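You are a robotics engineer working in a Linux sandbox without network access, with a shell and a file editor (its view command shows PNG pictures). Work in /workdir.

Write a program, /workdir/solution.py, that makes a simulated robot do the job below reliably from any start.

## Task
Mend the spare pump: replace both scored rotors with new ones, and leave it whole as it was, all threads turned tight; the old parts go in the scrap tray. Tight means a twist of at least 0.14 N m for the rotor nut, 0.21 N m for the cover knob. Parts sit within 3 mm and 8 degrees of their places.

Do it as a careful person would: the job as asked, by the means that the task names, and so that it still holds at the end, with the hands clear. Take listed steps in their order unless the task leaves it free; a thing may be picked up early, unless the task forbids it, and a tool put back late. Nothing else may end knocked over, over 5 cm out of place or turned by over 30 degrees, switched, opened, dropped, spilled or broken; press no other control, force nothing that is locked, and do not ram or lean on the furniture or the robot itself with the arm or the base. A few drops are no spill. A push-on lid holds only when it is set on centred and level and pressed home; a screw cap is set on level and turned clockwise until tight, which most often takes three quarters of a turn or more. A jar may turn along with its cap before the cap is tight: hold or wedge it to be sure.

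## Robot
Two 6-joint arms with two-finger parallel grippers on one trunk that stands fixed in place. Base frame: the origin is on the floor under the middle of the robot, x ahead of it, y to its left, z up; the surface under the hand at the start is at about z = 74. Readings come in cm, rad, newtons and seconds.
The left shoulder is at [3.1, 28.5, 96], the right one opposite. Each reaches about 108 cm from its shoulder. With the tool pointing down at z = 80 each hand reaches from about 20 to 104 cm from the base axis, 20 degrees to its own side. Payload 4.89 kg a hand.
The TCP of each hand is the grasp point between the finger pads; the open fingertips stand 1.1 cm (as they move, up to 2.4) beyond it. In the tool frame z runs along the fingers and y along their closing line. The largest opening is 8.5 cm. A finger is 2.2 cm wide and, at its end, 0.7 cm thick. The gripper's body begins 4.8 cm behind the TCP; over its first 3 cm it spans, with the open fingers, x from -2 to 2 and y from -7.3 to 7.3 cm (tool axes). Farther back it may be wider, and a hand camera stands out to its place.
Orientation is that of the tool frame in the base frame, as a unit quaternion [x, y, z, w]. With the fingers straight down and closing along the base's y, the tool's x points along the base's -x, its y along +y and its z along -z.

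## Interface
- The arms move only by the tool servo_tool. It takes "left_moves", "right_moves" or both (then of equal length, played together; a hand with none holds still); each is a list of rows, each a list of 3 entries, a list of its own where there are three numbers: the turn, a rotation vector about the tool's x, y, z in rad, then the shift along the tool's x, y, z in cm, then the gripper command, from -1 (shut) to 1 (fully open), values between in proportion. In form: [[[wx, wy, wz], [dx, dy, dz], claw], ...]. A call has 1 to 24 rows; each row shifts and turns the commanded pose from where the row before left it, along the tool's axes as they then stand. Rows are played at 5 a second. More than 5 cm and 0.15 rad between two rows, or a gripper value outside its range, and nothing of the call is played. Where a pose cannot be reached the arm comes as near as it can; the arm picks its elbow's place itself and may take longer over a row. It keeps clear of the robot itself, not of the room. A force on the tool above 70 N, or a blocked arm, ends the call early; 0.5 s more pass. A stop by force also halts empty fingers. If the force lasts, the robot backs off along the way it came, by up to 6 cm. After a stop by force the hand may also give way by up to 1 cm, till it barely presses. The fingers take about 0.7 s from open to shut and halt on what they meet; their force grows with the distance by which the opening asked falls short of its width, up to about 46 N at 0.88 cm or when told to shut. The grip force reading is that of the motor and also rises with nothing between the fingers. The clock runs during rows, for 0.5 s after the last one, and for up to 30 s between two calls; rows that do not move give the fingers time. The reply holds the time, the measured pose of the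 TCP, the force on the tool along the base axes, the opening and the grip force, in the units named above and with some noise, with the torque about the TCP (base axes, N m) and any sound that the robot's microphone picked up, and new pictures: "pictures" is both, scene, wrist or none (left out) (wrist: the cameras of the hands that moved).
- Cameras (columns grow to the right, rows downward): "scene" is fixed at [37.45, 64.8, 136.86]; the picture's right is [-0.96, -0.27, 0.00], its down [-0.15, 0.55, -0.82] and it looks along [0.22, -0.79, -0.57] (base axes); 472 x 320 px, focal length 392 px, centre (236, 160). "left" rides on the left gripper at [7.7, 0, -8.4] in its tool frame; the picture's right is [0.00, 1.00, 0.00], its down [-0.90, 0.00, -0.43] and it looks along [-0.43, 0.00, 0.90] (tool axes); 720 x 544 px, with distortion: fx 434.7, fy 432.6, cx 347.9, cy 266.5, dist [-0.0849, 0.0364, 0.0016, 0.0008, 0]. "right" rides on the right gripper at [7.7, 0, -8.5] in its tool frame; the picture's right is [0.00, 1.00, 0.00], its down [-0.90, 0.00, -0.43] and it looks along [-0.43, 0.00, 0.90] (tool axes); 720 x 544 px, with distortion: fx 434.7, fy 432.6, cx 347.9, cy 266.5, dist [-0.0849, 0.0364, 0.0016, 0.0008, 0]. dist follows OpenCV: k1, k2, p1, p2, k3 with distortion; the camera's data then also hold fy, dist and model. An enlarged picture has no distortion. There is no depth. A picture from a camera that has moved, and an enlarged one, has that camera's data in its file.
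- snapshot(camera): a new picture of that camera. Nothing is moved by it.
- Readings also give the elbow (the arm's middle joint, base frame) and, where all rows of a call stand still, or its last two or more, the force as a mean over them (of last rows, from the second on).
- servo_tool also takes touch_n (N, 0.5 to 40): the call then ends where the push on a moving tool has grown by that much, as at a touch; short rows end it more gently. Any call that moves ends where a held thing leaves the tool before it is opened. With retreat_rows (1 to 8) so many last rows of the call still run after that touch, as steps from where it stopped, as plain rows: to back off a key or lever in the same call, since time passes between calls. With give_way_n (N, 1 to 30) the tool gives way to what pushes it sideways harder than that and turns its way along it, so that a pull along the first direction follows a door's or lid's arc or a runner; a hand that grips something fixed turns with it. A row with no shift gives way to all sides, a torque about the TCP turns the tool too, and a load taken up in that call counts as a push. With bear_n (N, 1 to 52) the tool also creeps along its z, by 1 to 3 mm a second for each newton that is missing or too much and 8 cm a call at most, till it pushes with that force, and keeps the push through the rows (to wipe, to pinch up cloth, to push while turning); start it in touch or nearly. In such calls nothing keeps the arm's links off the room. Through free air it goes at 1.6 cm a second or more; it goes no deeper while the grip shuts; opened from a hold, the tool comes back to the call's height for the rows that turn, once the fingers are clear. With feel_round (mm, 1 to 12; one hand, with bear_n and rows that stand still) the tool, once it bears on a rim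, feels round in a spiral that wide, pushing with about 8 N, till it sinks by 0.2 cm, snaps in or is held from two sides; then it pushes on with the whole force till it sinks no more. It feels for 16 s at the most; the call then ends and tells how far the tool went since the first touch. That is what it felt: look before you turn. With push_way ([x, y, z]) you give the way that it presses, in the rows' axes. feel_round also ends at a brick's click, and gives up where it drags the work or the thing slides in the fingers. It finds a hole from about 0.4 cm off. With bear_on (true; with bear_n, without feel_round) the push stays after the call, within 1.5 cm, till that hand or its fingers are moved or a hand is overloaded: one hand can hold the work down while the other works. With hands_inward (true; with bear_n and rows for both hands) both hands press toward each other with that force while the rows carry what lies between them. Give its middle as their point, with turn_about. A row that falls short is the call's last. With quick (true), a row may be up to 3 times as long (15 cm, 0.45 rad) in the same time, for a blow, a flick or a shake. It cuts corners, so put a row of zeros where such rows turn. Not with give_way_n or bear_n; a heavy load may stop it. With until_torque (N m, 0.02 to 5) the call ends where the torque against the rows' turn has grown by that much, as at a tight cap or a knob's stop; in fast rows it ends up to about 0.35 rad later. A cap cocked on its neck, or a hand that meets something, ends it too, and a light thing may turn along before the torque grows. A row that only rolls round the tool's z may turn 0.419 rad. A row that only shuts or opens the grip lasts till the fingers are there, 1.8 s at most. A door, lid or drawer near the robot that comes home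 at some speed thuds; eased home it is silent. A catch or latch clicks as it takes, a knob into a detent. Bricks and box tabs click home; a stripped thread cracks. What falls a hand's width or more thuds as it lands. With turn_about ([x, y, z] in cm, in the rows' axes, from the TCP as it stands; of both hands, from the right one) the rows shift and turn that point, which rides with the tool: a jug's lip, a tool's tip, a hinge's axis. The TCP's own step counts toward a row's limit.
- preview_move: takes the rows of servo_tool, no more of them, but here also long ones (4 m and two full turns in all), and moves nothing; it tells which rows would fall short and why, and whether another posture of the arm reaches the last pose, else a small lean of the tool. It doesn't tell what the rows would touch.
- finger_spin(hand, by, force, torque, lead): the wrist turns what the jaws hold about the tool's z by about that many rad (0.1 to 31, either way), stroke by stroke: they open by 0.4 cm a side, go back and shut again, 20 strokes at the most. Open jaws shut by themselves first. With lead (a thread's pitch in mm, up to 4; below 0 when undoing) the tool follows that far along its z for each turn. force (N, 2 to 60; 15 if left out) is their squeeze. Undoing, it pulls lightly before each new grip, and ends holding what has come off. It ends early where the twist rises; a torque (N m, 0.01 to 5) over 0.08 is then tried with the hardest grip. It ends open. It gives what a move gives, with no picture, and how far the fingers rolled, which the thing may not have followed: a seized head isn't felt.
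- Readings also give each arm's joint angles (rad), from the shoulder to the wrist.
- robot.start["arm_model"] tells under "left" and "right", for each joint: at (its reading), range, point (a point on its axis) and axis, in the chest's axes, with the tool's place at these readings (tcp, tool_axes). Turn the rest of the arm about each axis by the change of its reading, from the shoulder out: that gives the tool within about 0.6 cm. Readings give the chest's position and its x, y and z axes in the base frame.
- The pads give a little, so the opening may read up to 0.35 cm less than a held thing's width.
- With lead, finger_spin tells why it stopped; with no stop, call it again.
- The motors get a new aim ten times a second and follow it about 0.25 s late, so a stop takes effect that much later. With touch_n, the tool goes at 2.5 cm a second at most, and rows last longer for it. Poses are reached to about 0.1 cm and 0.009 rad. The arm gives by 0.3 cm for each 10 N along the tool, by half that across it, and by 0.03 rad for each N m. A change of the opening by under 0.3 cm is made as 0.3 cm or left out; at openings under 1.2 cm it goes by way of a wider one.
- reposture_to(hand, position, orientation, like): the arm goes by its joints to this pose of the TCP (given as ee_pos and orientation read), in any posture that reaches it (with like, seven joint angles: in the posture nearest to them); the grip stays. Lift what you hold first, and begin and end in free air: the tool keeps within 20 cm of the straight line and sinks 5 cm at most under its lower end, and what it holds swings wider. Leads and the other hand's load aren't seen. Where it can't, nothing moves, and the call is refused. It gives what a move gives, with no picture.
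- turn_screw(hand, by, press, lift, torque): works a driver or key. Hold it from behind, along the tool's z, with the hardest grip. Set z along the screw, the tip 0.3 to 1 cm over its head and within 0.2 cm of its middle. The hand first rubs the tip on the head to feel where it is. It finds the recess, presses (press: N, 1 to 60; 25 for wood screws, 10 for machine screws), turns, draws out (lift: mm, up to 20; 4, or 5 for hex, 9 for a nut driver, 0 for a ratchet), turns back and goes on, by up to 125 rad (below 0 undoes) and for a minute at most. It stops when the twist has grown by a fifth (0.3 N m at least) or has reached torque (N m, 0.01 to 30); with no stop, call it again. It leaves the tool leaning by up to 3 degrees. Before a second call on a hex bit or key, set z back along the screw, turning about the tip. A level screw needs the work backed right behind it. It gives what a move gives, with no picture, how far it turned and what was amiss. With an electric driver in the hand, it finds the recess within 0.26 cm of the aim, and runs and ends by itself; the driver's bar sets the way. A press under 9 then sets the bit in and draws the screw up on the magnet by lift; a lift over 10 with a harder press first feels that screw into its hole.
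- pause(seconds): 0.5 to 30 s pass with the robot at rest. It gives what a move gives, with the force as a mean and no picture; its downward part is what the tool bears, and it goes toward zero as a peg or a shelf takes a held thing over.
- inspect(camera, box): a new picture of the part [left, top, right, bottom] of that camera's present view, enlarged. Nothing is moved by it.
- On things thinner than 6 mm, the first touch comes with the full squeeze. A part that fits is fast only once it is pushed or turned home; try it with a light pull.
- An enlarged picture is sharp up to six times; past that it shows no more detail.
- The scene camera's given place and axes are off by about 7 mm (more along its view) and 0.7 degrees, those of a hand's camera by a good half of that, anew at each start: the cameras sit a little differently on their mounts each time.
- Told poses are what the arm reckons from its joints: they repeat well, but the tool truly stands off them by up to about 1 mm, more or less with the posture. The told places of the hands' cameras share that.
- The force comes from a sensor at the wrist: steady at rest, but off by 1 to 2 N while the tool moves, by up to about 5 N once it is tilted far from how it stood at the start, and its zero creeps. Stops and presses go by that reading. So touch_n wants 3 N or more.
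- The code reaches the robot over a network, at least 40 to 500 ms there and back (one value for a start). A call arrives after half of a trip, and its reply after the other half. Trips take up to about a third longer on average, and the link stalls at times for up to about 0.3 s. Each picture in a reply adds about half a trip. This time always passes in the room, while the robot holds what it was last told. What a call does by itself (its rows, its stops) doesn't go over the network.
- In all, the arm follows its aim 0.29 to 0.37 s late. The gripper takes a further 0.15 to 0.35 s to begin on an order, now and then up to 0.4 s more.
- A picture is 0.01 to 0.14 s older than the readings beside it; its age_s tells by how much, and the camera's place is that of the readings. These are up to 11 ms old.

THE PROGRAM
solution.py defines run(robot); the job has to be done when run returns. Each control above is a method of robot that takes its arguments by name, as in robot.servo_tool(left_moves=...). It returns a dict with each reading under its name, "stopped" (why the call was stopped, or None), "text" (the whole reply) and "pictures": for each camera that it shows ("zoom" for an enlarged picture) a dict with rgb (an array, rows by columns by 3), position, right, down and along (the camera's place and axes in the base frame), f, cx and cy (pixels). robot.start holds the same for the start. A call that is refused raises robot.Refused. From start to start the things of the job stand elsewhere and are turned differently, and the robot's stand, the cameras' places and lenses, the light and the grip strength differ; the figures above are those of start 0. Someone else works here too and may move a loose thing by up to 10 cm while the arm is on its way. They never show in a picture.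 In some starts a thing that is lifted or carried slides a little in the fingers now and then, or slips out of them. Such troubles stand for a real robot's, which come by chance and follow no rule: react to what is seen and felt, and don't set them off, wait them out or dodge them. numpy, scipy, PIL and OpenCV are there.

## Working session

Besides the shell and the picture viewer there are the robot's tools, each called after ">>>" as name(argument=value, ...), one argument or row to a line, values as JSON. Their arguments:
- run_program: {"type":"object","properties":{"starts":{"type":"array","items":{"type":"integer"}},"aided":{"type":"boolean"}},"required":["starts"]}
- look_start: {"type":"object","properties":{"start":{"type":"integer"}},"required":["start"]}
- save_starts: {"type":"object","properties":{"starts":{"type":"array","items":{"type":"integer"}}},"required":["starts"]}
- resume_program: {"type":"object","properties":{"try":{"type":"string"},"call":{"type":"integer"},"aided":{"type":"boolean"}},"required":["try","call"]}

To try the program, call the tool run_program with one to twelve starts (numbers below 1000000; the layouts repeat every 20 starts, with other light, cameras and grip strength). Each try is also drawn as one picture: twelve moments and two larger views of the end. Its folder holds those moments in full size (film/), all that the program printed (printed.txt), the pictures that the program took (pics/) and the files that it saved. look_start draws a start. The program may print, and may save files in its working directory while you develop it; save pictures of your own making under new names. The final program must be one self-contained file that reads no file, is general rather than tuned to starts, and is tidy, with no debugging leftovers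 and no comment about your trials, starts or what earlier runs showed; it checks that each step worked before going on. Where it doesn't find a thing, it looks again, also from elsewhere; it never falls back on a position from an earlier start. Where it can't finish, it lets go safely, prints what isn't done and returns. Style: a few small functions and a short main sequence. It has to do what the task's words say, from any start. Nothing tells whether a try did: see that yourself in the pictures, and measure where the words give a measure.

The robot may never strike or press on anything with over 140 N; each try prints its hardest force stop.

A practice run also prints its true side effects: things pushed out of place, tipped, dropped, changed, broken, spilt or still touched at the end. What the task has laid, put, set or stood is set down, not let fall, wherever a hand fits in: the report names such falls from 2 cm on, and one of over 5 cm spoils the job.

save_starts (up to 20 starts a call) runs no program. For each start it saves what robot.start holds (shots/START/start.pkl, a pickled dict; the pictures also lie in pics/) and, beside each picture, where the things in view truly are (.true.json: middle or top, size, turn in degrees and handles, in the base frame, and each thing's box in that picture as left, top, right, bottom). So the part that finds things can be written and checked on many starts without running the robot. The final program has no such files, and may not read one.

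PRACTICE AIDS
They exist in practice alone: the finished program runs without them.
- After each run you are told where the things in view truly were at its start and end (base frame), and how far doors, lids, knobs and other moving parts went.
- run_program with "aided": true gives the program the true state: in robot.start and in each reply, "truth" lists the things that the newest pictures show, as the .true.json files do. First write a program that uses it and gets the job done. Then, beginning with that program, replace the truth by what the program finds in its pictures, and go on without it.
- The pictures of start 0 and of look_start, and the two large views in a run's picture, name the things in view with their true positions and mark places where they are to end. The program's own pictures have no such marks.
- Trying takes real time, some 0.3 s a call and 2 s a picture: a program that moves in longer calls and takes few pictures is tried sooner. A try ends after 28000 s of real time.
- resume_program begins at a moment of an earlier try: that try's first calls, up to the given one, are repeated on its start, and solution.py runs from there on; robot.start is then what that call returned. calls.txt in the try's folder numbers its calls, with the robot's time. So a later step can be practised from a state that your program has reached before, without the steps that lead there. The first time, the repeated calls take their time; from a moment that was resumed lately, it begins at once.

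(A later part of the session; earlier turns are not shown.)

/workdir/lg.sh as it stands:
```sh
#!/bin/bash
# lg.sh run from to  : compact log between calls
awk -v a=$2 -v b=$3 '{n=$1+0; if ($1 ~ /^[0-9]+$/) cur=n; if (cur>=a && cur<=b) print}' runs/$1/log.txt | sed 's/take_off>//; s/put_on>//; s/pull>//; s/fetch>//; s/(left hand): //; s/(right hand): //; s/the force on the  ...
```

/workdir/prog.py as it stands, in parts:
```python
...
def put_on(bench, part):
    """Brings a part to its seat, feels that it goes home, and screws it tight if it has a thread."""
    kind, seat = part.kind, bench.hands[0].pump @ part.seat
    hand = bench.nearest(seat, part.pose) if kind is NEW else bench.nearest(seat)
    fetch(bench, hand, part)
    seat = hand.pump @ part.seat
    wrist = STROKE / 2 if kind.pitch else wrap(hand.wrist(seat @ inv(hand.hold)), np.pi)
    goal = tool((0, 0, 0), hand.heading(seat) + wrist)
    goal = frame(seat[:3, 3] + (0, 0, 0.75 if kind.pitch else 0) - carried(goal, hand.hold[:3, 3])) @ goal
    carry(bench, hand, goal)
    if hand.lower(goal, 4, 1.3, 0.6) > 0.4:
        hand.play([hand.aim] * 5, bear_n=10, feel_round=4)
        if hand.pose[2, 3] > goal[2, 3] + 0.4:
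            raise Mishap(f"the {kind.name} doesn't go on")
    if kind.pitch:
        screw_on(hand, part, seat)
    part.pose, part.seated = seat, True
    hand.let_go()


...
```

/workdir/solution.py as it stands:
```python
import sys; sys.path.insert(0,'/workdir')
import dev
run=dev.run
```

```bash
cd /workdir && sed -i 's/if hand.pose\[2, 3\] > goal\[2, 3\] + 0.4:/if hand.pose[2, 3] > goal[2, 3] + 1:/' prog.py && ./lg.sh 017_start5 246 256 175; echo ...; ./lg.sh 017_start5 309 345 175
```

```text
246 587.0 r grip>fly>go x13 [81.46 -1.75 93.47] y75.0 t0.1 e[-0.03 0.01 -0.08] F[ 0.4 -0.4 0.1] Tz0.0 g4.0 w-0.98 
247 588.1 r grip>lower>go x2 [81.42 -1.77 89.28] y75.0 t0.1 e[-0.08 -0.01 -0.03] F[ 0.1 -0.1 0.5] Tz0.01 g4.0 w-0.98 
248 591.1 r pick>grip>lower x11 [81.48 -1.74 84.32] y75.0 t0.1 e[-0.02 0.03 0.01] F[0. 0.4 0.9] Tz0.01 g4.0 w-0.98 {'touch_n': 8} 
249 592.4 r pick>grip>jaws x1 [81.48 -1.75 84.33] y75.0 t0.1 e[-0.02 0.02 0.02] F[0.4 0.1 0.8] Tz0.01 g2.48 w-0.98 
250 594.5 r set_down>carry>go x7 [81.48 -1.77 91.03] y75.0 t0.1 e[-0.02 -0. 0.03] F[0.1 0.4 0.2] Tz-0.01 g0.0 w-0.98 7 the held thing left the tool; the commanded pose is now 
## [250 594s] Mishap: the scored rotor slipped out of the fingers.
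251 595.8 r draw_back>let_go>jaws x1 [81.49 -1.77 91.01] y74.9 t0.1 e[ 0.01 0. -0.02] F[0.1 0.5 0.4] Tz-0.01 g1.48 w-0.98 
252 597.4 r draw_back>let_go>go x4 [81.5 -1.74 94.03] y75.0 t0.1 e[0.02 0.03 0. ] F[0.6 0.5 0.1] Tz-0.01 g1.48 w-0.98 
253 601.5 r look>fly>go x13 [ 75.63 -32.6 93.64] y0.1 t0.4 e[-0.04 0.02 0.09] F[0.3 0. 0.1] Tz0.0 g8.51 w-0.06 
254 601.5 snapshot {'camera': 'right'} scrap>find>look
 fit1 scrap tray 0.63 c[0.93 0.07] [ 75.59 -32.59 74.05] y74.1 t0.0 | d[ 0.19 -0.09 0.05] dy0 T0
 found scrap tray [ 75.59 -32.59 74.05] y74.1 t0.0 | d[ 0.19 -0.09 0.05] dy0 T0
255 604.4 r look>fly>go x9 [81.41 -1.77 93.52] y0.1 t0.0 e[-0.06 0.01 -0.02] F[-0.2 0.1 0.4] Tz-0.01 g8.51 w0.33 
256 604.4 snapshot {'camera': 'right'} find>look
 fit1 scored rotor 0.38 c[0.36 0.15] [78.75 -4.43 85.59] y61.1 t90.0 | d[-1.88 -1.15 4.49] dy61 T0
...
309 699.4 l carry>go x3 [85.41 19.35 81.02] y0.0 t0.3 e[-0. -0.03 0.02] F[-0.2 -0.6 -4. ] Tz0.01 g2.48 w0.11 
310 701.4 l carry x6 [84.58 14.73 80.96] y-56.3 t0.3 e[ 0.02 0.04 -0.04] F[-0.6 -0.3 -3.9] Tz0.03 g2.48 w-0.81 
311 703.6 l carry>go x8 [84.57 14.76 89.02] y-56.2 t0.3 e[0.01 0.07 0.02] F[-0.6 -0.3 -0.5] Tz0.01 g0.0 w-0.81 8 the held thing left the tool; the commanded pose is now the me
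## [311 704s] Mishap: the new rotor slipped out of the fingers.
312 705.0 l draw_back>let_go>jaws x1 [84.57 14.75 89.01] y-56.2 t0.3 e[ 0. -0.01 -0.01] F[-1. -0.6 -0.4] Tz0.01 g1.48 w-0.81 
313 706.5 l draw_back>let_go>go x4 [84.58 14.73 93.59] y-56.2 t0.3 e[ 0.01 -0.03 0.02] F[-0.5 -0.5 -1. ] Tz0.02 g1.48 w-0.81 
314 709.9 l look>fly>go x7 [84.57 14.73 93.57] y0.1 t0.3 e[ 0.01 -0.03 0. ] F[-0.4 -0.2 -0.8] Tz0.01 g8.51 w0.17 
315 709.9 snapshot {'camera': 'left'} find>look
 fit1 new rotor 0.37 c[0.59 0.43] [87.51 -1.11 75.61] y13.7 t90.0 | d[ 7.76 -3.49 -5.49] dy-76 T0
 fit1 new rotor 0.48 c[0.32 0.83] [73.85 0.95 75.61] y0.2 t90.0 | d[-5.85 -1.85 -5.49] dy-90 T0
 fit1 new rotor 0.65 c[0.79 0. ] [84.74 14.71 74.07] y12.0 t0.0 | d[0.14 0.01 0.07] dy1 T0
 found new rotor [84.74 14.71 74.07] y12.0 t0.0 | d[0.14 0.01 0.07] dy1 T0
316 713.3 l grip>fly>go x4 [84.76 14.7 93.58] y-15.1 t0.2 e[ 0.03 -0. 0.01] F[-0.7 -0.1 -0.4] Tz0.02 g4.03 w-0.09 
317 714.8 l grip>lower>go x4 [84.7 14.69 83.97] y-14.9 t0.2 e[-0.04 -0.01 -0.06] F[-0.7 -0.1 -0.3] Tz0.04 g4.03 w-0.09 
318 717.8 l pick>grip>lower x11 [84.71 14.72 79. ] y-14.9 t0.2 e[-0.03 0.02 -0.03] F[-0.3 -0.3 0. ] Tz0.02 g4.03 w-0.09 {'touch_n': 8} 
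319 717.8 snapshot {'camera': 'left'} pick>grip>look
 fit1 new rotor 0.60 c[0.56 0.08] [84.61 14.74 74.07] y11.9 t0.0 | d[0.01 0.04 0.07] dy1 T0
320 719.2 l pick>grip>go x2 [84.6 14.77 79.01] y-14.9 t0.2 e[-0.01 0.03 -0.02] F[-0.5 -0.1 -0.4] Tz0.02 g4.03 w-0.09 
321 720.8 l pick>grip>jaws x1 [84.6 14.77 79.01] y-14.9 t0.2 e[-0.01 0.02 -0.01] F[-0.4 -0.8 -0.4] Tz0.0 g2.48 w-0.09 
322 722.2 l carry>go x5 [84.6 14.76 82.99] y-14.9 t0.3 e[-0.01 0.01 -0.01] F[-0.6 -0.4 -0.4] Tz0.01 g0.0 w-0.09 5 the held thing left the tool; the commanded pose is now the m
## [322 722s] Mishap: the new rotor slipped out of the fingers.
323 723.5 l draw_back>let_go>jaws x1 [84.6 14.76 83.02] y-14.9 t0.2 e[0. 0. 0.03] F[-0.7 0.1 -0.8] Tz0.01 g1.48 w-0.09 
324 725.5 l draw_back>let_go>go x6 [84.59 14.75 93.6 ] y-14.9 t0.2 e[-0.01 -0. 0.03] F[-0.8 0. -1.1] Tz0.01 g1.48 w-0.09 
325 728.0 l look>fly>go x4 [84.61 14.74 93.51] y0.0 t0.3 e[-0.01 -0.02 -0.06] F[-0.6 -0.2 -0.1] Tz0.02 g8.47 w0.17 
326 728.0 snapshot {'camera': 'left'} find>look
 fit1 new rotor 0.36 c[0.59 0.43] [87.55 -1.19 75.61] y12.7 t90.0 | d[ 7.8 -3.6 -5.49] dy-77 T0
 fit1 new rotor 0.32 c[0.91 0.69] [79.12 -1.1 76.01] y-172.1 t90.0 | d[-4.17 -4.15 -5.09] dy-82 T0
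 fit1 new rotor 0.64 c[0.8 0. ] [84.69 13.87 74.07] y11.3 t0.0 | d[ 0.19 -0.03 0.07] dy0 T0
 found new rotor [84.69 13.87 74.07] y11.3 t0.0 | d[ 0.19 -0.03 0.07] dy0 T0
327 731.1 l grip>fly>go x4 [84.71 13.84 93.54] y14.9 t0.3 e[ 0.01 -0.02 -0.03] F[-0.8 0.2 -0.4] Tz0.02 g4.03 w0.44 
328 732.6 l grip>lower>go x4 [84.71 13.87 84.03] y14.9 t0.1 e[0.02 0. 0. ] F[-0.9 0.1 -0.7] Tz0.03 g4.03 w0.44 
329 735.6 l pick>grip>lower x11 [84.68 13.87 79.06] y14.9 t0.1 e[-0.01 0. 0.03] F[-0.5 0. -0.1] Tz0.02 g4.03 w0.44 {'touch_n': 8} 
330 735.6 snapshot {'camera': 'left'} pick>grip>look
 fit1 new rotor 0.13 c[0.06 0.14] [85.24 12.64 74.07] y12.1 t0.0 | d[-4.76 -3.16 0.07] dy2 T0
## [330 736s] Mishap: the new rotor isn't between the fingers.
331 737.2 l draw_back>let_go>jaws x1 [84.68 13.87 79.06] y14.9 t0.1 e[-0.01 0. 0.03] F[-0.6 -0.1 -0.3] Tz0.03 g5.55 w0.44 
332 739.3 l draw_back>let_go>go x7 [84.66 13.84 93.59] y14.9 t0.1 e[-0.03 -0.03 0.02] F[-0.8 -0.2 -0.5] Tz0.01 g5.55 w0.44 
333 741.5 l look>fly>go x4 [84.68 13.86 93.58] y-0.2 t0.2 e[-0.02 -0. 0.02] F[-0.5 -0.3 -0.1] Tz0.01 g8.51 w0.18 
334 741.5 snapshot {'camera': 'left'} find>look
 fit1 new rotor 0.34 c[0.62 0.45] [87.45 -1.37 75.61] y7.7 t90.0 | d[ 7.74 -3.93 -5.49] dy-82 T0
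 fit1 new rotor 0.51 c[0.67 0.68] [74.99 -0.55 75.61] y0.6 t90.0 | d[-4.71 -3.33 -5.49] dy-89 T0
 fit1 new rotor 0.65 c[0.68 0.01] [90.02 15.75 74.07] y9.7 t0.0 | d[ 0.02 -0.05 0.07] dy-0 T0
 found new rotor [90.02 15.75 74.07] y9.7 t0.0 | d[ 0.02 -0.05 0.07] dy-0 T0
335 744.6 l grip>fly>go x4 [90.03 15.77 93.57] y-14.9 t0.3 e[0.01 0.02 0. ] F[-0.5 0. -0.1] Tz0.02 g4.03 w-0.11 
336 746.2 l grip>lower>go x4 [90.05 15.78 84.03] y-14.9 t0.3 e[ 0.03 0.04 -0. ] F[-0.7 0. -0.5] Tz0.01 g4.03 w-0.11 
337 749.4 l pick>grip>lower x12 [90.04 15.78 78.99] y-14.9 t0.3 e[ 0.02 0.04 -0.04] F[-0.4 -0.2 0.1] Tz0.03 g4.03 w-0.11 {'touch_n': 8} 
338 749.4 snapshot {'camera': 'left'} pick>grip>look
 fit1 new rotor 0.61 c[0.51 0.04] [89.96 15.77 74.07] y10.3 t0.0 | d[-0.04 -0.03 0.07] dy0 T0
339 750.8 l pick>grip>go x2 [89.94 15.72 79.04] y-14.4 t0.3 e[-0.02 -0.05 0.01] F[-0.8 -0.4 -0.1] Tz0.02 g4.03 w-0.10 
340 752.2 l pick>grip>jaws x1 [89.94 15.73 78.99] y-14.4 t0.3 e[-0.02 -0.03 -0.04] F[-0.7 -0.4 -0.2] Tz0.01 g2.48 w-0.10 
341 753.5 l carry>go x3 [89.98 15.75 80.99] y-14.4 t0.3 e[ 0.02 -0.01 -0.01] F[-0.8 -0.3 -4.4] Tz0.0 g2.48 w-0.10 
342 754.8 l carry x2 [88.06 11.88 81.01] y-16.3 t0.1 e[-0.03 0.01 0.01] F[-1. -0.3 -3.6] Tz0.01 g2.48 w-0.09 
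343 756.5 l carry>go x5 [88.08 11.89 84.98] y-16.3 t0.1 e[-0. 0.02 -0.02] F[-0.4 -0.4 -3.8] Tz0.01 g2.48 w-0.09 
344 757.5 l carry x1 [87.13 9.93 84.96] y-17.2 t0.1 e[-0.02 0. -0.04] F[-0.5 0.1 -3.8] Tz0.01 g2.48 w-0.08 
345 759.2 l carry>go x5 [87.18 9.95 88.99] y-17.2 t0.1 e[ 0.03 0.02 -0.01] F[-0.8 -0.4 -4.1] Tz0.01 g2.48 w-0.08 
```

```bash
cd /workdir && ./lg.sh 017_start13 364 392 175; echo ...; ./lg.sh 017_start13 443 475 175
```

```text
364 802.1 r pick>grip>jaws x1 [ 47.85 -22.8 76.74] y15.5 t0.2 e[ 0.02 -0.01 0.04] F[-0.4 -0.7 0.2] Tz-0.01 g2.2 w-0.14 
365 803.4 r carry>go x3 [ 47.85 -22.81 78.01] y15.5 t0.2 e[ 0.02 -0.02 0.01] F[-0.1 -0.5 -0.5] Tz-0.01 g2.2 w-0.14 
366 806.4 r carry x11 [ 53.31 -19.07 78.01] y176.7 t0.4 e[0.03 0.03 0.01] F[-0.1 -0.9 0.4] Tz-0.01 g2.01 w-2.89 
367 807.0 r carry>go x6 [ 53.26 -19.09 78.21] y176.6 t0.4 e[-0.02 0.01 -4.79] F[-0.2 -0.5 -0.3] Tz-0.04 g0.0 w-2.89 1 the held thing left the tool; the commanded pose is now t
## [367 807s] Mishap: the rotor nut slipped out of the fingers.
368 808.3 r draw_back>let_go>jaws x1 [ 53.27 -19.09 78.24] y176.6 t0.4 e[0.01 0. 0.03] F[-0.2 -0.8 -0.2] Tz-0.04 g1.49 w-2.89 
369 810.6 r draw_back>let_go>go x8 [ 53.21 -19.11 93.54] y176.6 t0.4 e[-0.05 -0.02 -0.01] F[ 0. -1. 0.] Tz-0.03 g1.49 w-2.89 
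370 814.5 r look>fly>go x12 [ 53.29 -19.09 93.56] y-0.0 t0.3 e[0.01 0.01 0.01] F[-0.2 -0.5 0.3] Tz-0.02 g8.49 w0.19 
371 814.5 snapshot {'camera': 'right'} find>look
 fit1 rotor nut 0.81 c[0.6 0. ] [ 53.31 -19.62 74.06] y6.6 t0.0 | d[ 0.01 -0.02 0.11] dy0 T0
 found rotor nut [ 53.31 -19.62 74.06] y6.6 t0.0 | d[ 0.01 -0.02 0.11] dy0 T0
372 817.7 r grip>fly>go x8 [ 53.39 -19.64 93.59] y90.0 t0.3 e[ 0.08 -0.02 0.04] F[0.1 0.1 0.5] Tz0.0 g3.63 w-1.39 
373 819.2 r grip>lower>go x4 [ 53.37 -19.59 81.66] y89.8 t0.3 e[ 0.06 0.04 -0.03] F[ 0.3 -0.7 0.1] Tz0.02 g3.63 w-1.39 
374 822.1 r pick>grip>lower x11 [ 53.36 -19.63 76.74] y89.8 t0.3 e[ 0.05 -0.01 0.05] F[-0.2 -0.7 -0.5] Tz0.01 g3.63 w-1.38 {'touch_n': 8} 
375 822.1 snapshot {'camera': 'right'} pick>grip>look
 fit1 rotor nut 0.70 c[0.6 0. ] [ 53.34 -19.58 74.06] y7.6 t0.0 | d[0.04 0.02 0.11] dy0 T0
376 823.5 r pick>grip>go x2 [ 53.36 -19.63 76.73] y90.8 t0.3 e[ 0.02 -0.05 0.04] F[-0.1 -0.9 0.4] Tz0.0 g3.63 w-1.40 
377 824.8 r pick>grip>jaws x1 [ 53.36 -19.63 76.74] y90.8 t0.3 e[ 0.02 -0.02 0.04] F[ 0.1 -0.8 0.3] Tz0.0 g2.2 w-1.40 
378 826.1 r carry>go x3 [ 53.35 -19.65 77.94] y90.8 t0.3 e[ 0.01 -0.04 -0.06] F[-0.3 -0.6 -0.4] Tz-0.03 g2.2 w-1.40 
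379 827.9 r carry x5 [ 53.34 -19.61 77.98] y177.1 t0.1 e[-0. -0. -0.02] F[-0.2 -0.2 -0.4] Tz-0.01 g2.2 w-2.91 
380 829.8 r carry>go x6 [ 53.33 -19.61 83.06] y177.0 t0.1 e[-0.01 0. 0.06] F[-0.2 0. -0.6] Tz-0.01 g2.2 w-2.91 
381 831.7 r carry x6 [ 64.22 -11.86 82.98] y-178.6 t0.1 e[-0.04 0.03 -0.02] F[-0.8 -0.6 -0.4] Tz-0.01 g2.2 w-2.89 
382 833.2 r carry>go x4 [ 64.22 -11.84 86. ] y-178.6 t0.1 e[-0.04 0.05 0. ] F[-0.2 -0.5 -0.6] Tz-0.03 g2.2 w-2.89 
383 834.1 r carry x1 [ 66.01 -10.58 86. ] y-177.9 t0.1 e[-0.07 0.03 0. ] F[ 0. -1.1 -0.3] Tz-0.02 g2.2 w-2.90 
384 835.2 r carry>go x2 [ 66.08 -10.58 86.97] y-177.9 t0.1 e[ 0. 0.03 -0.03] F[ 0. -0.1 -0.3] Tz-0.01 g2.2 w-2.90 
385 836.1 r carry x1 [67.85 -9.35 86.97] y-177.3 t0.0 e[-0.04 -0.02 -0.03] F[-0.6 -0.6 -0.4] Tz0.0 g2.2 w-2.90 
386 837.2 r carry>go x2 [67.86 -9.29 88.02] y-177.3 t0.0 e[-0.03 0.04 0.02] F[-0.4 -0.3 -0.1] Tz0.0 g2.2 w-2.90 
387 838.3 r carry x2 [71.54 -6.66 88.07] y-175.8 t0.1 e[0.01 0.09 0.07] F[-0.6 -0.6 0.2] Tz-0.02 g2.2 w-2.90 
388 839.4 r carry>go x2 [71.53 -6.71 88.02] y-175.8 t0.0 e[-0. 0.04 0.02] F[-0.6 -0.7 0.1] Tz-0.01 g2.2 w-2.90 
389 842.0 r lower x12 [71.53 -6.77 86.44] y-175.9 t0.0 e[-0. -0.02 0.65] F[ 1. -1.1 0.8] Tz0.01 g2.2 w-2.90 {'touch_n': 4} 10 TOUCH
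390 846.4 r screw_on>stroke x16 [71.53 -6.74 86.33] y-147.8 t0.1 e[-0. 0.01 -0.02] F[ 0.5 -0.9 0.2] Tz0.02 g2.2 w2.89 {'until_torque': 0.1} 
391 847.5 r screw_on>comes_off x2 [71.53 -6.74 86.33] y-148.2 t0.1 e[-0. 0.01 -0.3 ] F[ 0.6 -0.5 -8.1] Tz0.02 g2.2 w2.90 
392 852.6 r screw_on>wind_back>go x19 [71.46 -6.7 86.27] y-175.6 t0.1 e[-0.01 0.06 0.03] F[ 0.1 -0.5 0.7] Tz0.0 g3.19 w-2.90 
...
443 973.6 l carry x10 [62.83 7.33 80.93] y146.4 t0.3 e[-0.03 -0. -0.07] F[-1.2 -0.9 -0.7] Tz0.02 g2.88 w2.90 
444 974.7 l carry>go x2 [62.84 7.34 81.97] y146.4 t0.3 e[-0.02 0.01 -0.03] F[-0.1 -0.4 -0.9] Tz0.0 g2.88 w2.90 
445 976.0 l carry x2 [66.31 5.33 82.06] y145.9 t0.3 e[0.01 0. 0.06] F[-0.6 -0.2 -0.7] Tz0.01 g0.0 w2.90 2 the held thing left the tool; the commanded pose is now the measured 
## [445 976s] Mishap: the cover knob slipped out of the fingers.
446 977.5 l draw_back>let_go>jaws x1 [66.31 5.33 82.06] y145.9 t0.3 e[0. 0. 0.] F[-0.5 -0.2 -0.7] Tz0.0 g1.49 w2.90 
447 979.4 l draw_back>let_go>go x6 [66.3 5.35 93.51] y145.9 t0.3 e[-0.01 0.02 -0. ] F[-0.4 -0.8 -1. ] Tz0.0 g1.49 w2.90 
448 983.4 l look>fly>go x11 [66.43 5.29 93.51] y-0.1 t0.2 e[ 0.06 -0.02 0. ] F[-0.7 -0.6 -0.5] Tz0.0 g8.53 w0.35 
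449 983.4 snapshot {'camera': 'left'} find>look
 fit1 cover knob 0.42 c[0.32 0.26] [ 90.82 -10.13 77.79] y60.8 t77.9 | d[ 22.69 -16.21 2.96] dy0 T78
 fit1 cover knob 0.38 c[0.1 0.06] [65.8 3.64 75.19] y3.5 t77.9 | d[-1.2 -4.22 0.36] dy0 T78
 fit1 cover knob 0.37 c[0.34 0.05] [92.4 5.51 77.79] y85.7 t77.9 | d[23.36 -0.3 2.96] dy0 T78
 fit1 cover knob 0.67 c[0.46 0.01] [67.61 6.49 74.79] y43.6 t77.9 | d[ 0. 0.01 -0.04] dy0 T78
 fit1 cover knob 0.37 c[0.17 0. ] [94.81 15.71 77.79] y165.2 t77.9 | d[23.48 8.27 2.96] dy0 T78
 fit1 cover knob 0.40 c[0.05 0.31] [93.18 17.87 77.79] y108.8 t77.9 | d[23.27 11.95 2.96] dy0 T78
 fit1 cover knob 0.39 c[0.15 0.32] [99.29 21.09 74.79] y109.2 t77.9 | d[29.36 15.17 -0.04] dy0 T78
450 986.5 l look>fly>go x8 [66.43 5.28 93.51] y-91.6 t0.2 e[ 0.03 -0.02 0. ] F[-0.2 -0.7 -0.7] Tz0.01 g8.53 w-1.24 
451 986.5 snapshot {'camera': 'left'} find>look
452 989.8 l look>fly>go x12 [66.42 5.28 93.5 ] y91.6 t0.0 e[ 0.01 -0.01 -0.01] F[-0.4 -0.4 -0.7] Tz0.01 g8.53 w1.95 
453 989.8 snapshot {'camera': 'left'} find>look
 fit3 cover knob 0.67 c[0.47 0. ] [67.59 6.5 74.79] y42.7 t77.2 | d[-0.02 0.02 -0.01] dy0 T78
 found cover knob [67.59 6.5 74.79] y42.7 t77.2 | d[-0.02 0.02 -0.01] dy0 T78
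454 997.6 l grip>fly>go x18 [70.85 9.68 93.53] y-136.1 t35.3 e[-0. 0.07 0.02] F[ 0.4 -1. 0.9] Tz-0.06 g4.4 w-2.36 
455 999.1 l grip>lower>go x4 [70.82 9.6 81.81] y-136.2 t35.4 e[-0.03 -0.01 -0.05] F[ 0.4 -0.4 0.7] Tz-0.02 g4.4 w-2.36 
456 1002.1 l pick>grip>lower x11 [70.85 9.58 76.85] y-136.2 t35.4 e[-0. -0.03 -0.01] F[ 0.3 -0.7 1.6] Tz-0.02 g4.4 w-2.36 {'touch_n': 8} 
457 1002.1 snapshot {'camera': 'left'} pick>grip>look
 fit1 cover knob 0.79 c[0.8 0. ] [67.66 6.48 74.79] y43.6 t77.2 | d[ 0.02 0.02 -0.01] dy0 T78
458 1003.4 l pick>grip>go x2 [70.85 9.59 76.86] y-135.7 t35.5 e[-0.02 -0.05 -0. ] F[ 0.6 -0.5 1.3] Tz-0.03 g4.4 w-2.35 
459 1004.8 l pick>grip>jaws x1 [70.85 9.59 76.87] y-135.7 t35.5 e[-0.02 -0.04 0.01] F[ 0.6 -0.7 1.3] Tz-0.03 g2.88 w-2.35 
460 1006.1 l set_down>carry>go x3 [70.86 9.6 78.95] y-135.7 t35.5 e[-0.01 -0.03 -0.05] F[ 0.4 -0.3 -0.2] Tz-0.03 g2.88 w-2.35 
461 1007.0 l park>set_down>carry x1 [68.58 9.4 79. ] y-136.3 t28.2 e[0.01 0.03 0.01] F[0.6 0. 0. ] Tz-0.02 g2.88 w-2.29 
462 1008.1 l set_down>carry>go x2 [68.55 9.37 80.03] y-136.3 t28.2 e[-0.02 -0. 0.03] F[-0.1 -0.8 -0.3] Tz-0.03 g2.88 w-2.29 
463 1009.5 l park>set_down>carry x3 [61.7 8.68 80.01] y-139.1 t6.9 e[0.01 0.06 0.01] F[ 0.2 -0.1 -1. ] Tz0.02 g2.88 w-2.14 
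464 1010.5 l set_down>carry>go x2 [61.7 8.67 80.96] y-139.1 t7.0 e[ 0.01 0.05 -0.04] F[ 0.8 -0.4 -1.3] Tz-0.01 g2.88 w-2.14 
465 1013.3 l park>set_down>carry x10 [59.41 8.28 81.08] y-90.5 t42.0 e[ 0.02 -0.07 0.08] F[-0.6 -0.7 -2. ] Tz-0.03 g2.88 w-0.87 
466 1014.4 l set_down>carry>go x2 [59.43 8.29 81.05] y-90.6 t41.9 e[ 0.04 -0.06 0.05] F[-0.5 -0.8 -1.8] Tz-0.04 g2.88 w-0.87 
467 1016.9 l park>set_down>lower x16 [59.4 8.32 78.87] y-90.6 t41.9 e[ 0.01 -0.04 1.55] F[-0.1 -0.4 -0.2] Tz0.0 g2.88 w-0.87 {'touch_n': 4} 10 TOUCH
468 1018.3 l set_down>let_go>jaws x1 [59.4 8.32 78.87] y-90.6 t41.9 e[ 0.01 -0.03 -0. ] F[-0.4 -0.5 -0.7] Tz-0.02 g4.37 w-0.87 
469 1020.4 l set_down>let_go>go x7 [59.36 8.35 93.53] y-90.6 t41.8 e[-0.03 -0. 0.01] F[-0.5 -0.8 -1.6] Tz-0.05 g4.37 w-0.87 
470 1024.3 l look>fly>go x13 [59.45 9.37 93.53] y0.2 t0.1 e[ 0.03 -0.01 0.02] F[-0.4 -0.6 -0.5] Tz0.01 g8.49 w0.34 
471 1024.3 snapshot {'camera': 'left'} find>look
 fit1 cover knob 0.34 c[0.64 0.51] [ 77.08 -15.07 74.79] y77.0 t77.9 | d[19.58 2.47 -0.94] dy0 T0
 fit1 cover knob 0.31 c[0.76 0.58] [69.79 -8.11 83.14] y66.6 t77.9 | d[12.67 9.31 7.41] dy0 T0
 fit1 cover knob 0.67 c[0.77 0. ] [59.4 9.37 74.01] y3.2 t0.0 | d[-0. -0.03 0.06] dy0 T0
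 found cover knob [59.4 9.37 74.01] y3.2 t0.0 | d[-0. -0.03 0.06] dy0 T0
472 1026.9 l grip>fly>go x4 [59.43 9.37 93.52] y-14.9 t0.1 e[0.03 0. 0.01] F[ 0.4 -0.4 -0.6] Tz0.02 g4.4 w0.07 
473 1028.4 l grip>lower>go x4 [59.38 9.36 84.42] y-14.9 t0.1 e[-0.02 -0.01 -0.03] F[-0.2 -0.5 0.2] Tz0.03 g4.4 w0.07 
474 1031.3 l pick>grip>lower x11 [59.41 9.34 79.43] y-14.9 t0.1 e[ 0.01 -0.02 -0.01] F[ 0.3 -0.1 -0.2] Tz0.04 g4.4 w0.07 {'touch_n': 8} 
475 1031.3 snapshot {'camera': 'left'} pick>grip>look
 fit1 cover knob 0.71 c[0.63 0. ] [59.37 9.35 74.01] y1.3 t0.0 | d[-0.03 -0.05 0.06] dy0 T0
```

```bash
cd /workdir && cp prog.py prog_v3.py && cp prog.py solution.py && awk 'length>120{print FILENAME": "FNR}' prog.py
```

```text
(no output)
```

>>> run_program(
  starts=[100,101,102,103,114,116,118,119,112,110,115,106],
)

```text
start 100: the program ran to its end; ended at 2111 s after 1003 calls; force stops 0; side effects: none; picture: runs/018_start100/film.png
truly, at the start (base frame, cm): new rotor middle [49.4, 18.1, 75.8], turned -159.0 degrees; new rotor middle [68.9, 14.5, 75.8], turned -166.0 degrees; pump cover middle [71.5, 0.5, 83.3], turned -90.0 degrees; cover knob middle [71.5, 7.3, 84.5], turned -90.0 degrees; cover knob middle [71.5, -6.3, 84.5], turned -90.0 degrees; scrap tray top [67.4, -28.2, 74.4], turned -117.0 degrees; scrap tray middle [67.4, -28.2, 75.5], turned -117.0 degrees; pump leaflet middle [93.8, 5.0, 87.3], turned -85.0 degrees
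truly, at the end (base frame, cm): pump cover middle [71.5, 0.5, 83.3], turned -90.0 degrees; cover knob middle [81.9, 24.5, 75.3], turned 169.0 degrees; cover knob middle [59.5, -13.6, 76.2], turned 45.0 degrees; scored rotor middle [71.0, -30.0, 76.2], turned -90.0 degrees; scored rotor middle [64.2, -26.5, 76.2], turned -105.0 degrees; scrap tray top [67.4, -28.2, 74.4], turned -117.0 degrees; scrap tray middle [67.4, -28.2, 75.5], turned -117.0 degrees
Mishap: the new rotor slipped out of the fingers.
Mishap: the cover knob slipped out of the fingers.
Mishap: the cover knob isn't to be seen.
Mishap: the cover knob isn't to be seen.
Mishap: the cover knob isn't to be seen.
Mishap: the cover knob isn't to be seen.
Mishap: the cover knob isn't to be seen.
Mishap: the cover knob isn't to be seen.
Mishap: the cover knob isn't to be seen.
Not done: put on (cover knob)
Not done: put on (cover knob)

start 101: the program ran to its end; ended at 1160 s after 499 calls; force stops 0; side effects: none; picture: runs/018_start101/film.png
truly, at the start (base frame, cm): new rotor middle [58.8, 11.4, 75.8], turned 86.0 degrees; new rotor middle [79.7, 14.3, 75.8], turned -58.0 degrees; pump cover middle [76.5, -4.5, 83.3], turned -90.0 degrees; cover knob middle [76.5, 2.3, 84.5], turned -90.0 degrees; cover knob middle [76.5, -11.3, 84.5], turned -90.0 degrees; scrap tray top [66.5, -29.1, 74.4], turned -118.0 degrees; scrap tray middle [66.5, -29.1, 75.5], turned -118.0 degrees
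truly, at the end (base frame, cm): pump cover middle [76.5, -4.4, 83.3], turned -90.0 degrees; cover knob middle [76.5, 2.3, 84.5], turned -165.0 degrees; cover knob middle [76.5, -11.3, 84.5], turned -157.0 degrees; scored rotor middle [70.0, -31.0, 76.2], turned -90.0 degrees; scored rotor middle [63.3, -27.5, 76.2], turned -105.0 degrees; scrap tray top [66.5, -29.1, 74.4], turned -118.0 degrees; scrap tray middle [66.5, -29.1, 75.5], turned -118.0 degrees
Mishap: something is in the way of the fingers at the cover.

start 102: the program ran to its end; ended at 1430 s after 645 calls; force stops 0; side effects: none; picture: runs/018_start102/film.png
truly, at the start (base frame, cm): new rotor middle [66.2, 26.8, 75.8], turned -39.0 degrees; new rotor middle [78.0, 15.6, 75.8], turned 125.0 degrees; pump cover middle [71.5, 0.5, 83.3], turned -90.0 degrees; cover knob middle [71.5, 7.3, 84.5], turned -90.0 degrees; cover knob middle [71.5, -6.3, 84.5], turned -90.0 degrees; scrap tray top [73.4, -32.2, 74.4], turned -100.0 degrees; scrap tray middle [73.4, -32.2, 75.5], turned -100.0 degrees
truly, at the end (base frame, cm): pump cover middle [71.5, 0.4, 83.3], turned -90.0 degrees; cover knob middle [71.5, 7.3, 84.5], turned -159.0 degrees; cover knob middle [71.5, -6.3, 84.5], turned -154.0 degrees; scored rotor middle [77.3, -33.0, 76.2], turned -72.0 degrees; scored rotor middle [69.8, -31.6, 76.2], turned -105.0 degrees; scrap tray top [73.4, -32.2, 74.4], turned -100.0 degrees; scrap tray middle [73.4, -32.2, 75.5], turned -100.0 degrees
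Mishap: the new rotor slipped out of the fingers.
Mishap: the rotor nut isn't between the fingers.
Mishap: the rotor nut slipped out of the fingers.
Mishap: the rotor nut's thread didn't catch.
Mishap: the rotor nut's thread didn't catch.
Mishap: the rotor nut slipped out of the fingers.

start 103: the program ran to its end; ended at 1176 s after 516 calls; force stops 0; side effects: none; picture: runs/018_start103/film.png
truly, at the start (base frame, cm): new rotor middle [87.6, -3.3, 75.8], turned 34.0 degrees; new rotor middle [65.1, -8.3, 75.8], turned -18.0 degrees; pump cover middle [76.5, 0.5, 83.3], turned -90.0 degrees; cover knob middle [76.5, 7.3, 84.5], turned -90.0 degrees; cover knob middle [76.5, -6.3, 84.5], turned -90.0 degrees; scrap tray top [80.7, -26.6, 74.4], turned -105.0 degrees; scrap tray middle [80.7, -26.6, 75.5], turned -105.0 degrees
truly, at the end (base frame, cm): pump cover middle [76.5, 0.4, 83.3], turned -90.0 degrees; cover knob middle [76.5, 7.3, 84.5], turned -154.0 degrees; cover knob middle [76.5, -6.3, 84.5], turned -155.0 degrees; scored rotor middle [84.6, -27.7, 76.2], turned -75.0 degrees; scored rotor middle [77.2, -25.7, 76.2], turned -105.0 degrees; scrap tray top [80.7, -26.6, 74.4], turned -105.0 degrees; scrap tray middle [80.7, -26.6, 75.5], turned -105.0 degrees

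start 114: the program ran to its end; ended at 2420 s after 1112 calls; force stops 0; side effects: none; picture: runs/018_start114/film.png
truly, at the start (base frame, cm): new rotor middle [66.3, 0.7, 75.8], turned 172.0 degrees; new rotor middle [82.6, 23.4, 75.8], turned 51.0 degrees; pump cover middle [81.5, 0.5, 83.3], turned -90.0 degrees; cover knob middle [81.5, 7.3, 84.5], turned -90.0 degrees; cover knob middle [81.5, -6.3, 84.5], turned -90.0 degrees; scrap tray top [68.7, -20.1, 74.4], turned -127.0 degrees; scrap tray middle [68.7, -20.1, 75.5], turned -127.0 degrees
truly, at the end (base frame, cm): pump cover middle [81.5, 0.5, 83.3], turned -90.0 degrees; cover knob middle [81.5, 7.3, 84.5], turned -161.0 degrees; cover knob middle [61.5, 1.2, 75.2], turned 18.0 degrees; scored rotor middle [65.8, -18.0, 76.2], turned 30.0 degrees; scored rotor middle [71.9, -22.6, 76.2], turned -105.0 degrees; scrap tray top [68.7, -20.1, 74.4], turned -127.0 degrees; scrap tray middle [68.7, -20.1, 75.5], turned -127.0 degrees
Mishap: the cover knob isn't to be seen.
Mishap: the cover knob isn't to be seen.
Mishap: the cover knob isn't to be seen.
Mishap: the cover knob isn't to be seen.
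Mishap: the cover knob isn't to be seen.
Mishap: the cover knob isn't to be seen.
Mishap: the cover knob isn't to be seen.
Mishap: the cover knob isn't to be seen.
Not done: put on (cover knob)

start 116: the program ran to its end; ended at 2052 s after 927 calls; force stops 0; side effects: none; picture: runs/018_start116/film.png
truly, at the start (base frame, cm): new rotor middle [66.3, 18.1, 75.8], turned 1.0 degrees; new rotor middle [55.8, 28.0, 75.8], turned 72.0 degrees; pump cover middle [66.5, 0.5, 83.3], turned -90.0 degrees; cover knob middle [66.5, 7.3, 84.5], turned -90.0 degrees; cover knob middle [66.5, -6.3, 84.5], turned -90.0 degrees; scrap tray top [74.5, -33.2, 74.4], turned -126.0 degrees; scrap tray middle [74.5, -33.2, 75.5], turned -126.0 degrees
truly, at the end (base frame, cm): pump cover middle [66.5, 0.4, 83.3], turned -90.0 degrees; cover knob middle [63.6, 16.3, 76.2], turned 158.0 degrees; cover knob middle [54.6, -13.4, 76.2], turned 46.0 degrees; scored rotor middle [77.7, -35.6, 76.2], turned -105.0 degrees; scored rotor middle [71.6, -31.2, 76.2], turned -120.0 degrees; scrap tray top [74.5, -33.2, 74.4], turned -126.0 degrees; scrap tray middle [74.5, -33.2, 75.5], turned -126.0 degrees
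Mishap: the cover knob isn't between the fingers.
Mishap: the cover knob isn't to be seen.
Mishap: the cover knob isn't to be seen.
Mishap: the cover knob isn't to be seen.
Mishap: the cover knob isn't to be seen.
Mishap: the cover knob isn't to be seen.
Mishap: the cover knob isn't to be seen.
Mishap: the cover knob isn't to be seen.
Not done: put on (cover knob)
Not done: put on (cover knob)

start 118: the program ran to its end; ended at 1144 s after 499 calls; force stops 0; side effects: none; picture: runs/018_start118/film.png
truly, at the start (base frame, cm): new rotor middle [84.4, 22.8, 75.8], turned 61.0 degrees; new rotor middle [73.7, 26.2, 75.8], turned 54.0 degrees; pump cover middle [81.5, 0.5, 83.3], turned -90.0 degrees; cover knob middle [81.5, 7.3, 84.5], turned -90.0 degrees; cover knob middle [81.5, -6.3, 84.5], turned -90.0 degrees; scrap tray top [72.3, -29.5, 74.4], turned -70.0 degrees; scrap tray middle [72.3, -29.5, 75.5], turned -70.0 degrees
truly, at the end (base frame, cm): pump cover middle [81.6, 0.4, 83.3], turned -90.0 degrees; cover knob middle [81.5, 7.3, 84.5], turned -163.0 degrees; cover knob middle [81.5, -6.3, 84.5], turned -154.0 degrees; scored rotor middle [69.0, -30.9, 76.2], turned -45.0 degrees; scored rotor middle [76.2, -28.4, 76.2], turned -90.0 degrees; scrap tray top [72.3, -29.5, 74.4], turned -70.0 degrees; scrap tray middle [72.3, -29.5, 75.5], turned -70.0 degrees

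start 119: the program ran to its end; ended at 1253 s after 508 calls; force stops 0; side effects: none; picture: runs/018_start119/film.png
truly, at the start (base frame, cm): new rotor middle [73.1, 21.5, 75.8], turned -46.0 degrees; new rotor middle [68.2, 6.5, 75.8], turned 4.0 degrees; pump cover middle [81.5, 0.5, 83.3], turned -90.0 degrees; cover knob middle [81.5, 7.3, 84.5], turned -90.0 degrees; cover knob middle [81.5, -6.3, 84.5], turned -90.0 degrees; scrap tray top [72.9, -28.9, 74.4], turned -103.0 degrees; scrap tray middle [72.9, -28.9, 75.5], turned -103.0 degrees
truly, at the end (base frame, cm): pump cover middle [81.5, 0.5, 83.3], turned -90.0 degrees; cover knob middle [81.5, 7.3, 84.5], turned -156.0 degrees; cover knob middle [81.5, -6.3, 84.5], turned -159.0 degrees; scored rotor middle [76.8, -29.7, 76.2], turned -75.0 degrees; scored rotor middle [69.3, -28.1, 76.2], turned -106.0 degrees; scrap tray top [72.9, -28.9, 74.4], turned -103.0 degrees; scrap tray middle [72.9, -28.9, 75.5], turned -103.0 degrees
Mishap: the rotor nut isn't between the fingers.
Mishap: the cover slipped out of the fingers.

start 112: the program ran to its end; ended at 1137 s after 489 calls; force stops 0; side effects: none; picture: runs/018_start112/film.png
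truly, at the start (base frame, cm): new rotor middle [82.4, 16.8, 75.8], turned 159.0 degrees; new rotor middle [56.3, -9.2, 75.8], turned 67.0 degrees; pump cover middle [71.5, -4.5, 83.3], turned -90.0 degrees; cover knob middle [71.5, 2.3, 84.5], turned -90.0 degrees; cover knob middle [71.5, -11.3, 84.5], turned -90.0 degrees; scrap tray top [61.4, -37.4, 74.4], turned -109.0 degrees; scrap tray middle [61.4, -37.4, 75.5], turned -109.0 degrees
truly, at the end (base frame, cm): pump cover middle [71.5, -4.4, 83.3], turned -90.0 degrees; cover knob middle [71.5, 2.3, 84.5], turned -165.0 degrees; cover knob middle [71.5, -11.3, 84.5], turned -160.0 degrees; scored rotor middle [65.1, -38.7, 76.2], turned -90.0 degrees; scored rotor middle [57.9, -36.2, 76.2], turned -120.0 degrees; scrap tray top [61.4, -37.4, 74.4], turned -109.0 degrees; scrap tray middle [61.4, -37.4, 75.5], turned -109.0 degrees
Mishap: the rotor nut isn't between the fingers.

start 110: the program ran to its end; ended at 1217 s after 525 calls; force stops 0; side effects: none; picture: runs/018_start110/film.png
truly, at the start (base frame, cm): new rotor middle [92.9, -11.1, 75.8], turned -85.0 degrees; new rotor middle [77.4, 18.3, 75.8], turned -111.0 degrees; pump cover middle [81.5, -4.5, 83.3], turned -90.0 degrees; cover knob middle [81.5, 2.3, 84.5], turned -90.0 degrees; cover knob middle [81.5, -11.3, 84.5], turned -90.0 degrees; scrap tray top [79.8, -29.9, 74.4], turned -93.0 degrees
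truly, at the end (base frame, cm): pump cover middle [81.6, -4.5, 83.3], turned -90.0 degrees; cover knob middle [81.5, 2.3, 84.5], turned -162.0 degrees; scored rotor middle [83.8, -30.1, 76.2], turned -60.0 degrees; scored rotor middle [76.3, -29.7, 76.2], turned -105.0 degrees; scrap tray top [79.8, -29.9, 74.4], turned -93.0 degrees; scrap tray middle [79.8, -29.9, 75.5], turned -93.0 degrees
Mishap: the new rotor isn't between the fingers.

start 115: the program ran to its end; ended at 1218 s after 499 calls; force stops 0; side effects: none; picture: runs/018_start115/film.png
truly, at the start (base frame, cm): new rotor middle [72.0, 2.4, 75.8], turned 92.0 degrees; new rotor middle [75.8, 19.9, 75.8], turned -29.0 degrees; pump cover middle [81.5, 0.5, 83.3], turned -90.0 degrees; cover knob middle [81.5, 7.3, 84.5], turned -90.0 degrees; cover knob middle [81.5, -6.3, 84.5], turned -90.0 degrees; scrap tray top [79.1, -36.2, 74.4], turned -97.0 degrees; scrap tray middle [79.1, -36.2, 75.5], turned -97.0 degrees
truly, at the end (base frame, cm): pump cover middle [81.5, 0.5, 83.3], turned -90.0 degrees; cover knob middle [81.5, 7.3, 84.5], turned -155.0 degrees; cover knob middle [81.5, -6.3, 84.5], turned -155.0 degrees; scored rotor middle [83.1, -36.7, 76.2], turned -75.0 degrees; scored rotor middle [75.7, -35.8, 76.2], turned -120.0 degrees; scrap tray top [79.1, -36.2, 74.4], turned -97.0 degrees; scrap tray middle [79.1, -36.2, 75.5], turned -97.0 degrees
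Mishap: the rotor nut slipped out of the fingers.

start 106: the program ran to its end; ended at 1246 s after 515 calls; force stops 0; side effects: none; picture: runs/018_start106/film.png
truly, at the start (base frame, cm): new rotor middle [68.5, 14.5, 75.8], turned -101.0 degrees; new rotor middle [92.8, 19.3, 75.8], turned -159.0 degrees; pump cover middle [81.5, 0.5, 83.3], turned -90.0 degrees; cover knob middle [81.5, 7.3, 84.5], turned -90.0 degrees; cover knob middle [81.5, -6.3, 84.5], turned -90.0 degrees; scrap tray top [75.9, -21.2, 74.4], turned -109.0 degrees; scrap tray middle [75.9, -21.2, 75.5], turned -109.0 degrees
truly, at the end (base frame, cm): pump cover middle [81.5, 0.5, 83.3], turned -90.0 degrees; cover knob middle [81.5, 7.3, 84.5], turned -161.0 degrees; cover knob middle [81.5, -6.3, 84.5], turned -157.0 degrees; scored rotor middle [79.6, -22.5, 76.2], turned -90.0 degrees; scored rotor middle [72.5, -20.1, 76.2], turned -105.0 degrees; scrap tray top [75.9, -21.2, 74.4], turned -109.0 degrees; scrap tray middle [75.9, -21.2, 75.5], turned -109.0 degrees
```

```bash
cd /workdir; for s in 100 114 116; do echo == $s; ls runs/018_start$s/pics | wc -l; grep -n "" runs/018_start$s/calls.txt | sed -n '1,3p'; done; grep -n snapshot runs/018_start116/calls.txt | sed -n '50,90p' | cut -c1-100; ls runs/018_start116/pics | grep png | tr '\n' ' ' | cut -c1-1800
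```

```text
== 100
598
1:1 1.6 s servo_tool
2:2 3.7 s servo_tool
3:3 3.9 s snapshot
== 114
678
1:1 1.7 s servo_tool
2:2 3.6 s servo_tool
3:3 3.8 s snapshot
== 116
558
1:1 1.6 s servo_tool
2:2 3.4 s servo_tool
3:3 3.5 s snapshot
419:419 1001.9 s snapshot
421:421 1004.1 s snapshot
424:424 1009.8 s snapshot
426:426 1012.2 s snapshot
428:428 1014.5 s snapshot
431:431 1023.8 s snapshot
433:433 1027.1 s snapshot
435:435 1030.6 s snapshot
437:437 1040.0 s snapshot
439:439 1042.5 s snapshot
441:441 1044.8 s snapshot
444:444 1049.6 s snapshot
446:446 1052.1 s snapshot
448:448 1054.3 s snapshot
451:451 1063.7 s snapshot
453:453 1066.1 s snapshot
455:455 1068.3 s snapshot
458:458 1074.6 s snapshot
460:460 1077.1 s snapshot
462:462 1079.3 s snapshot
465:465 1089.8 s snapshot
467:467 1092.2 s snapshot
469:469 1094.5 s snapshot
472:472 1100.0 s snapshot
474:474 1102.4 s snapshot
476:476 1104.7 s snapshot
479:479 1115.3 s snapshot
481:481 1118.2 s snapshot
483:483 1121.7 s snapshot
485:485 1137.6 s snapshot
487:487 1140.5 s snapshot
489:489 1144.0 s snapshot
491:491 1153.5 s snapshot
493:493 1155.9 s snapshot
495:495 1158.2 s snapshot
498:498 1163.2 s snapshot
500:500 1165.7 s snapshot
502:502 1167.9 s snapshot
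505:505 1177.3 s snapshot
507:507 1180.4 s snapshot
509:509 1183.8 s snapshot
000_left.png 000_right.png 000_scene.png 003_left.png 006_left.png 008_left.png 012_right.png 014_right.png 017_right.png 019_right.png 022_right.png 024_right.png 027_right.png 029_right.png 032_right.png 034_right.png 038_left.png 041_left.png 043_left.png 046_left.png 048_left.png 051_left.png 053_left.png 106_left.png 154_right.png 173_left.png 215_left.png 258_right.png 260_right.png 262_right.png 265_right.png 282_right.png 284_right.png 286_right.png 301_right.png 303_right.png 306_left.png 310_left.png 328_left.png 332_left.png 347_left.png 351_left.png 393_right.png 397_right.png 437_left.png 441_left.png 456_left.png 460_left.png 464_left.png 466_left.png 468_left.png 471_left.png 473_left.png 475_left.png 478_right.png 480_right.png 482_right.png 485_left.png 487_left.png 489_left.png 491_left.png 493_left.png 495_left.png 498_right.png 501_right.png 503_right.png 506_left.png 508_left.png 510_left.png 513_right.png 515_right.png 517_right.png 520_left.png 522_left.png 524_left.png 527_right.png 529_right.png 531_right.png 535_left.png 537_left.png 539_left.png 541_left.png 543_left.png 545_left.png 547_left.png 549_left.png 551_left.png 554_right.png 556_right.png 558_right.png 562_left.png 564_left.png 566_left.png 568_left.png 570_left.png 572_left.png 575_right.png 577_right.png 579_right.png 582_left.png 584_left.png 586_left.png 589_right.png 591_right.png 593_right.png 597_left.png 599_left.png 601_left.png 603_left.png 605_left.png 607_left.png 610_right.png 612_right.png 614_right.png 617_left.png 619_left.png 621_left.png 623_left.png 626_left.png 628_left.png 631_right.png 633_right.png 635_right.png 638_left.png 640_left.png 642_left.png 644_left.png 646_left.png 648_left.png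 651_right.png 653_right.png 655_right.png 658_left.png 660_left.png 662_
```

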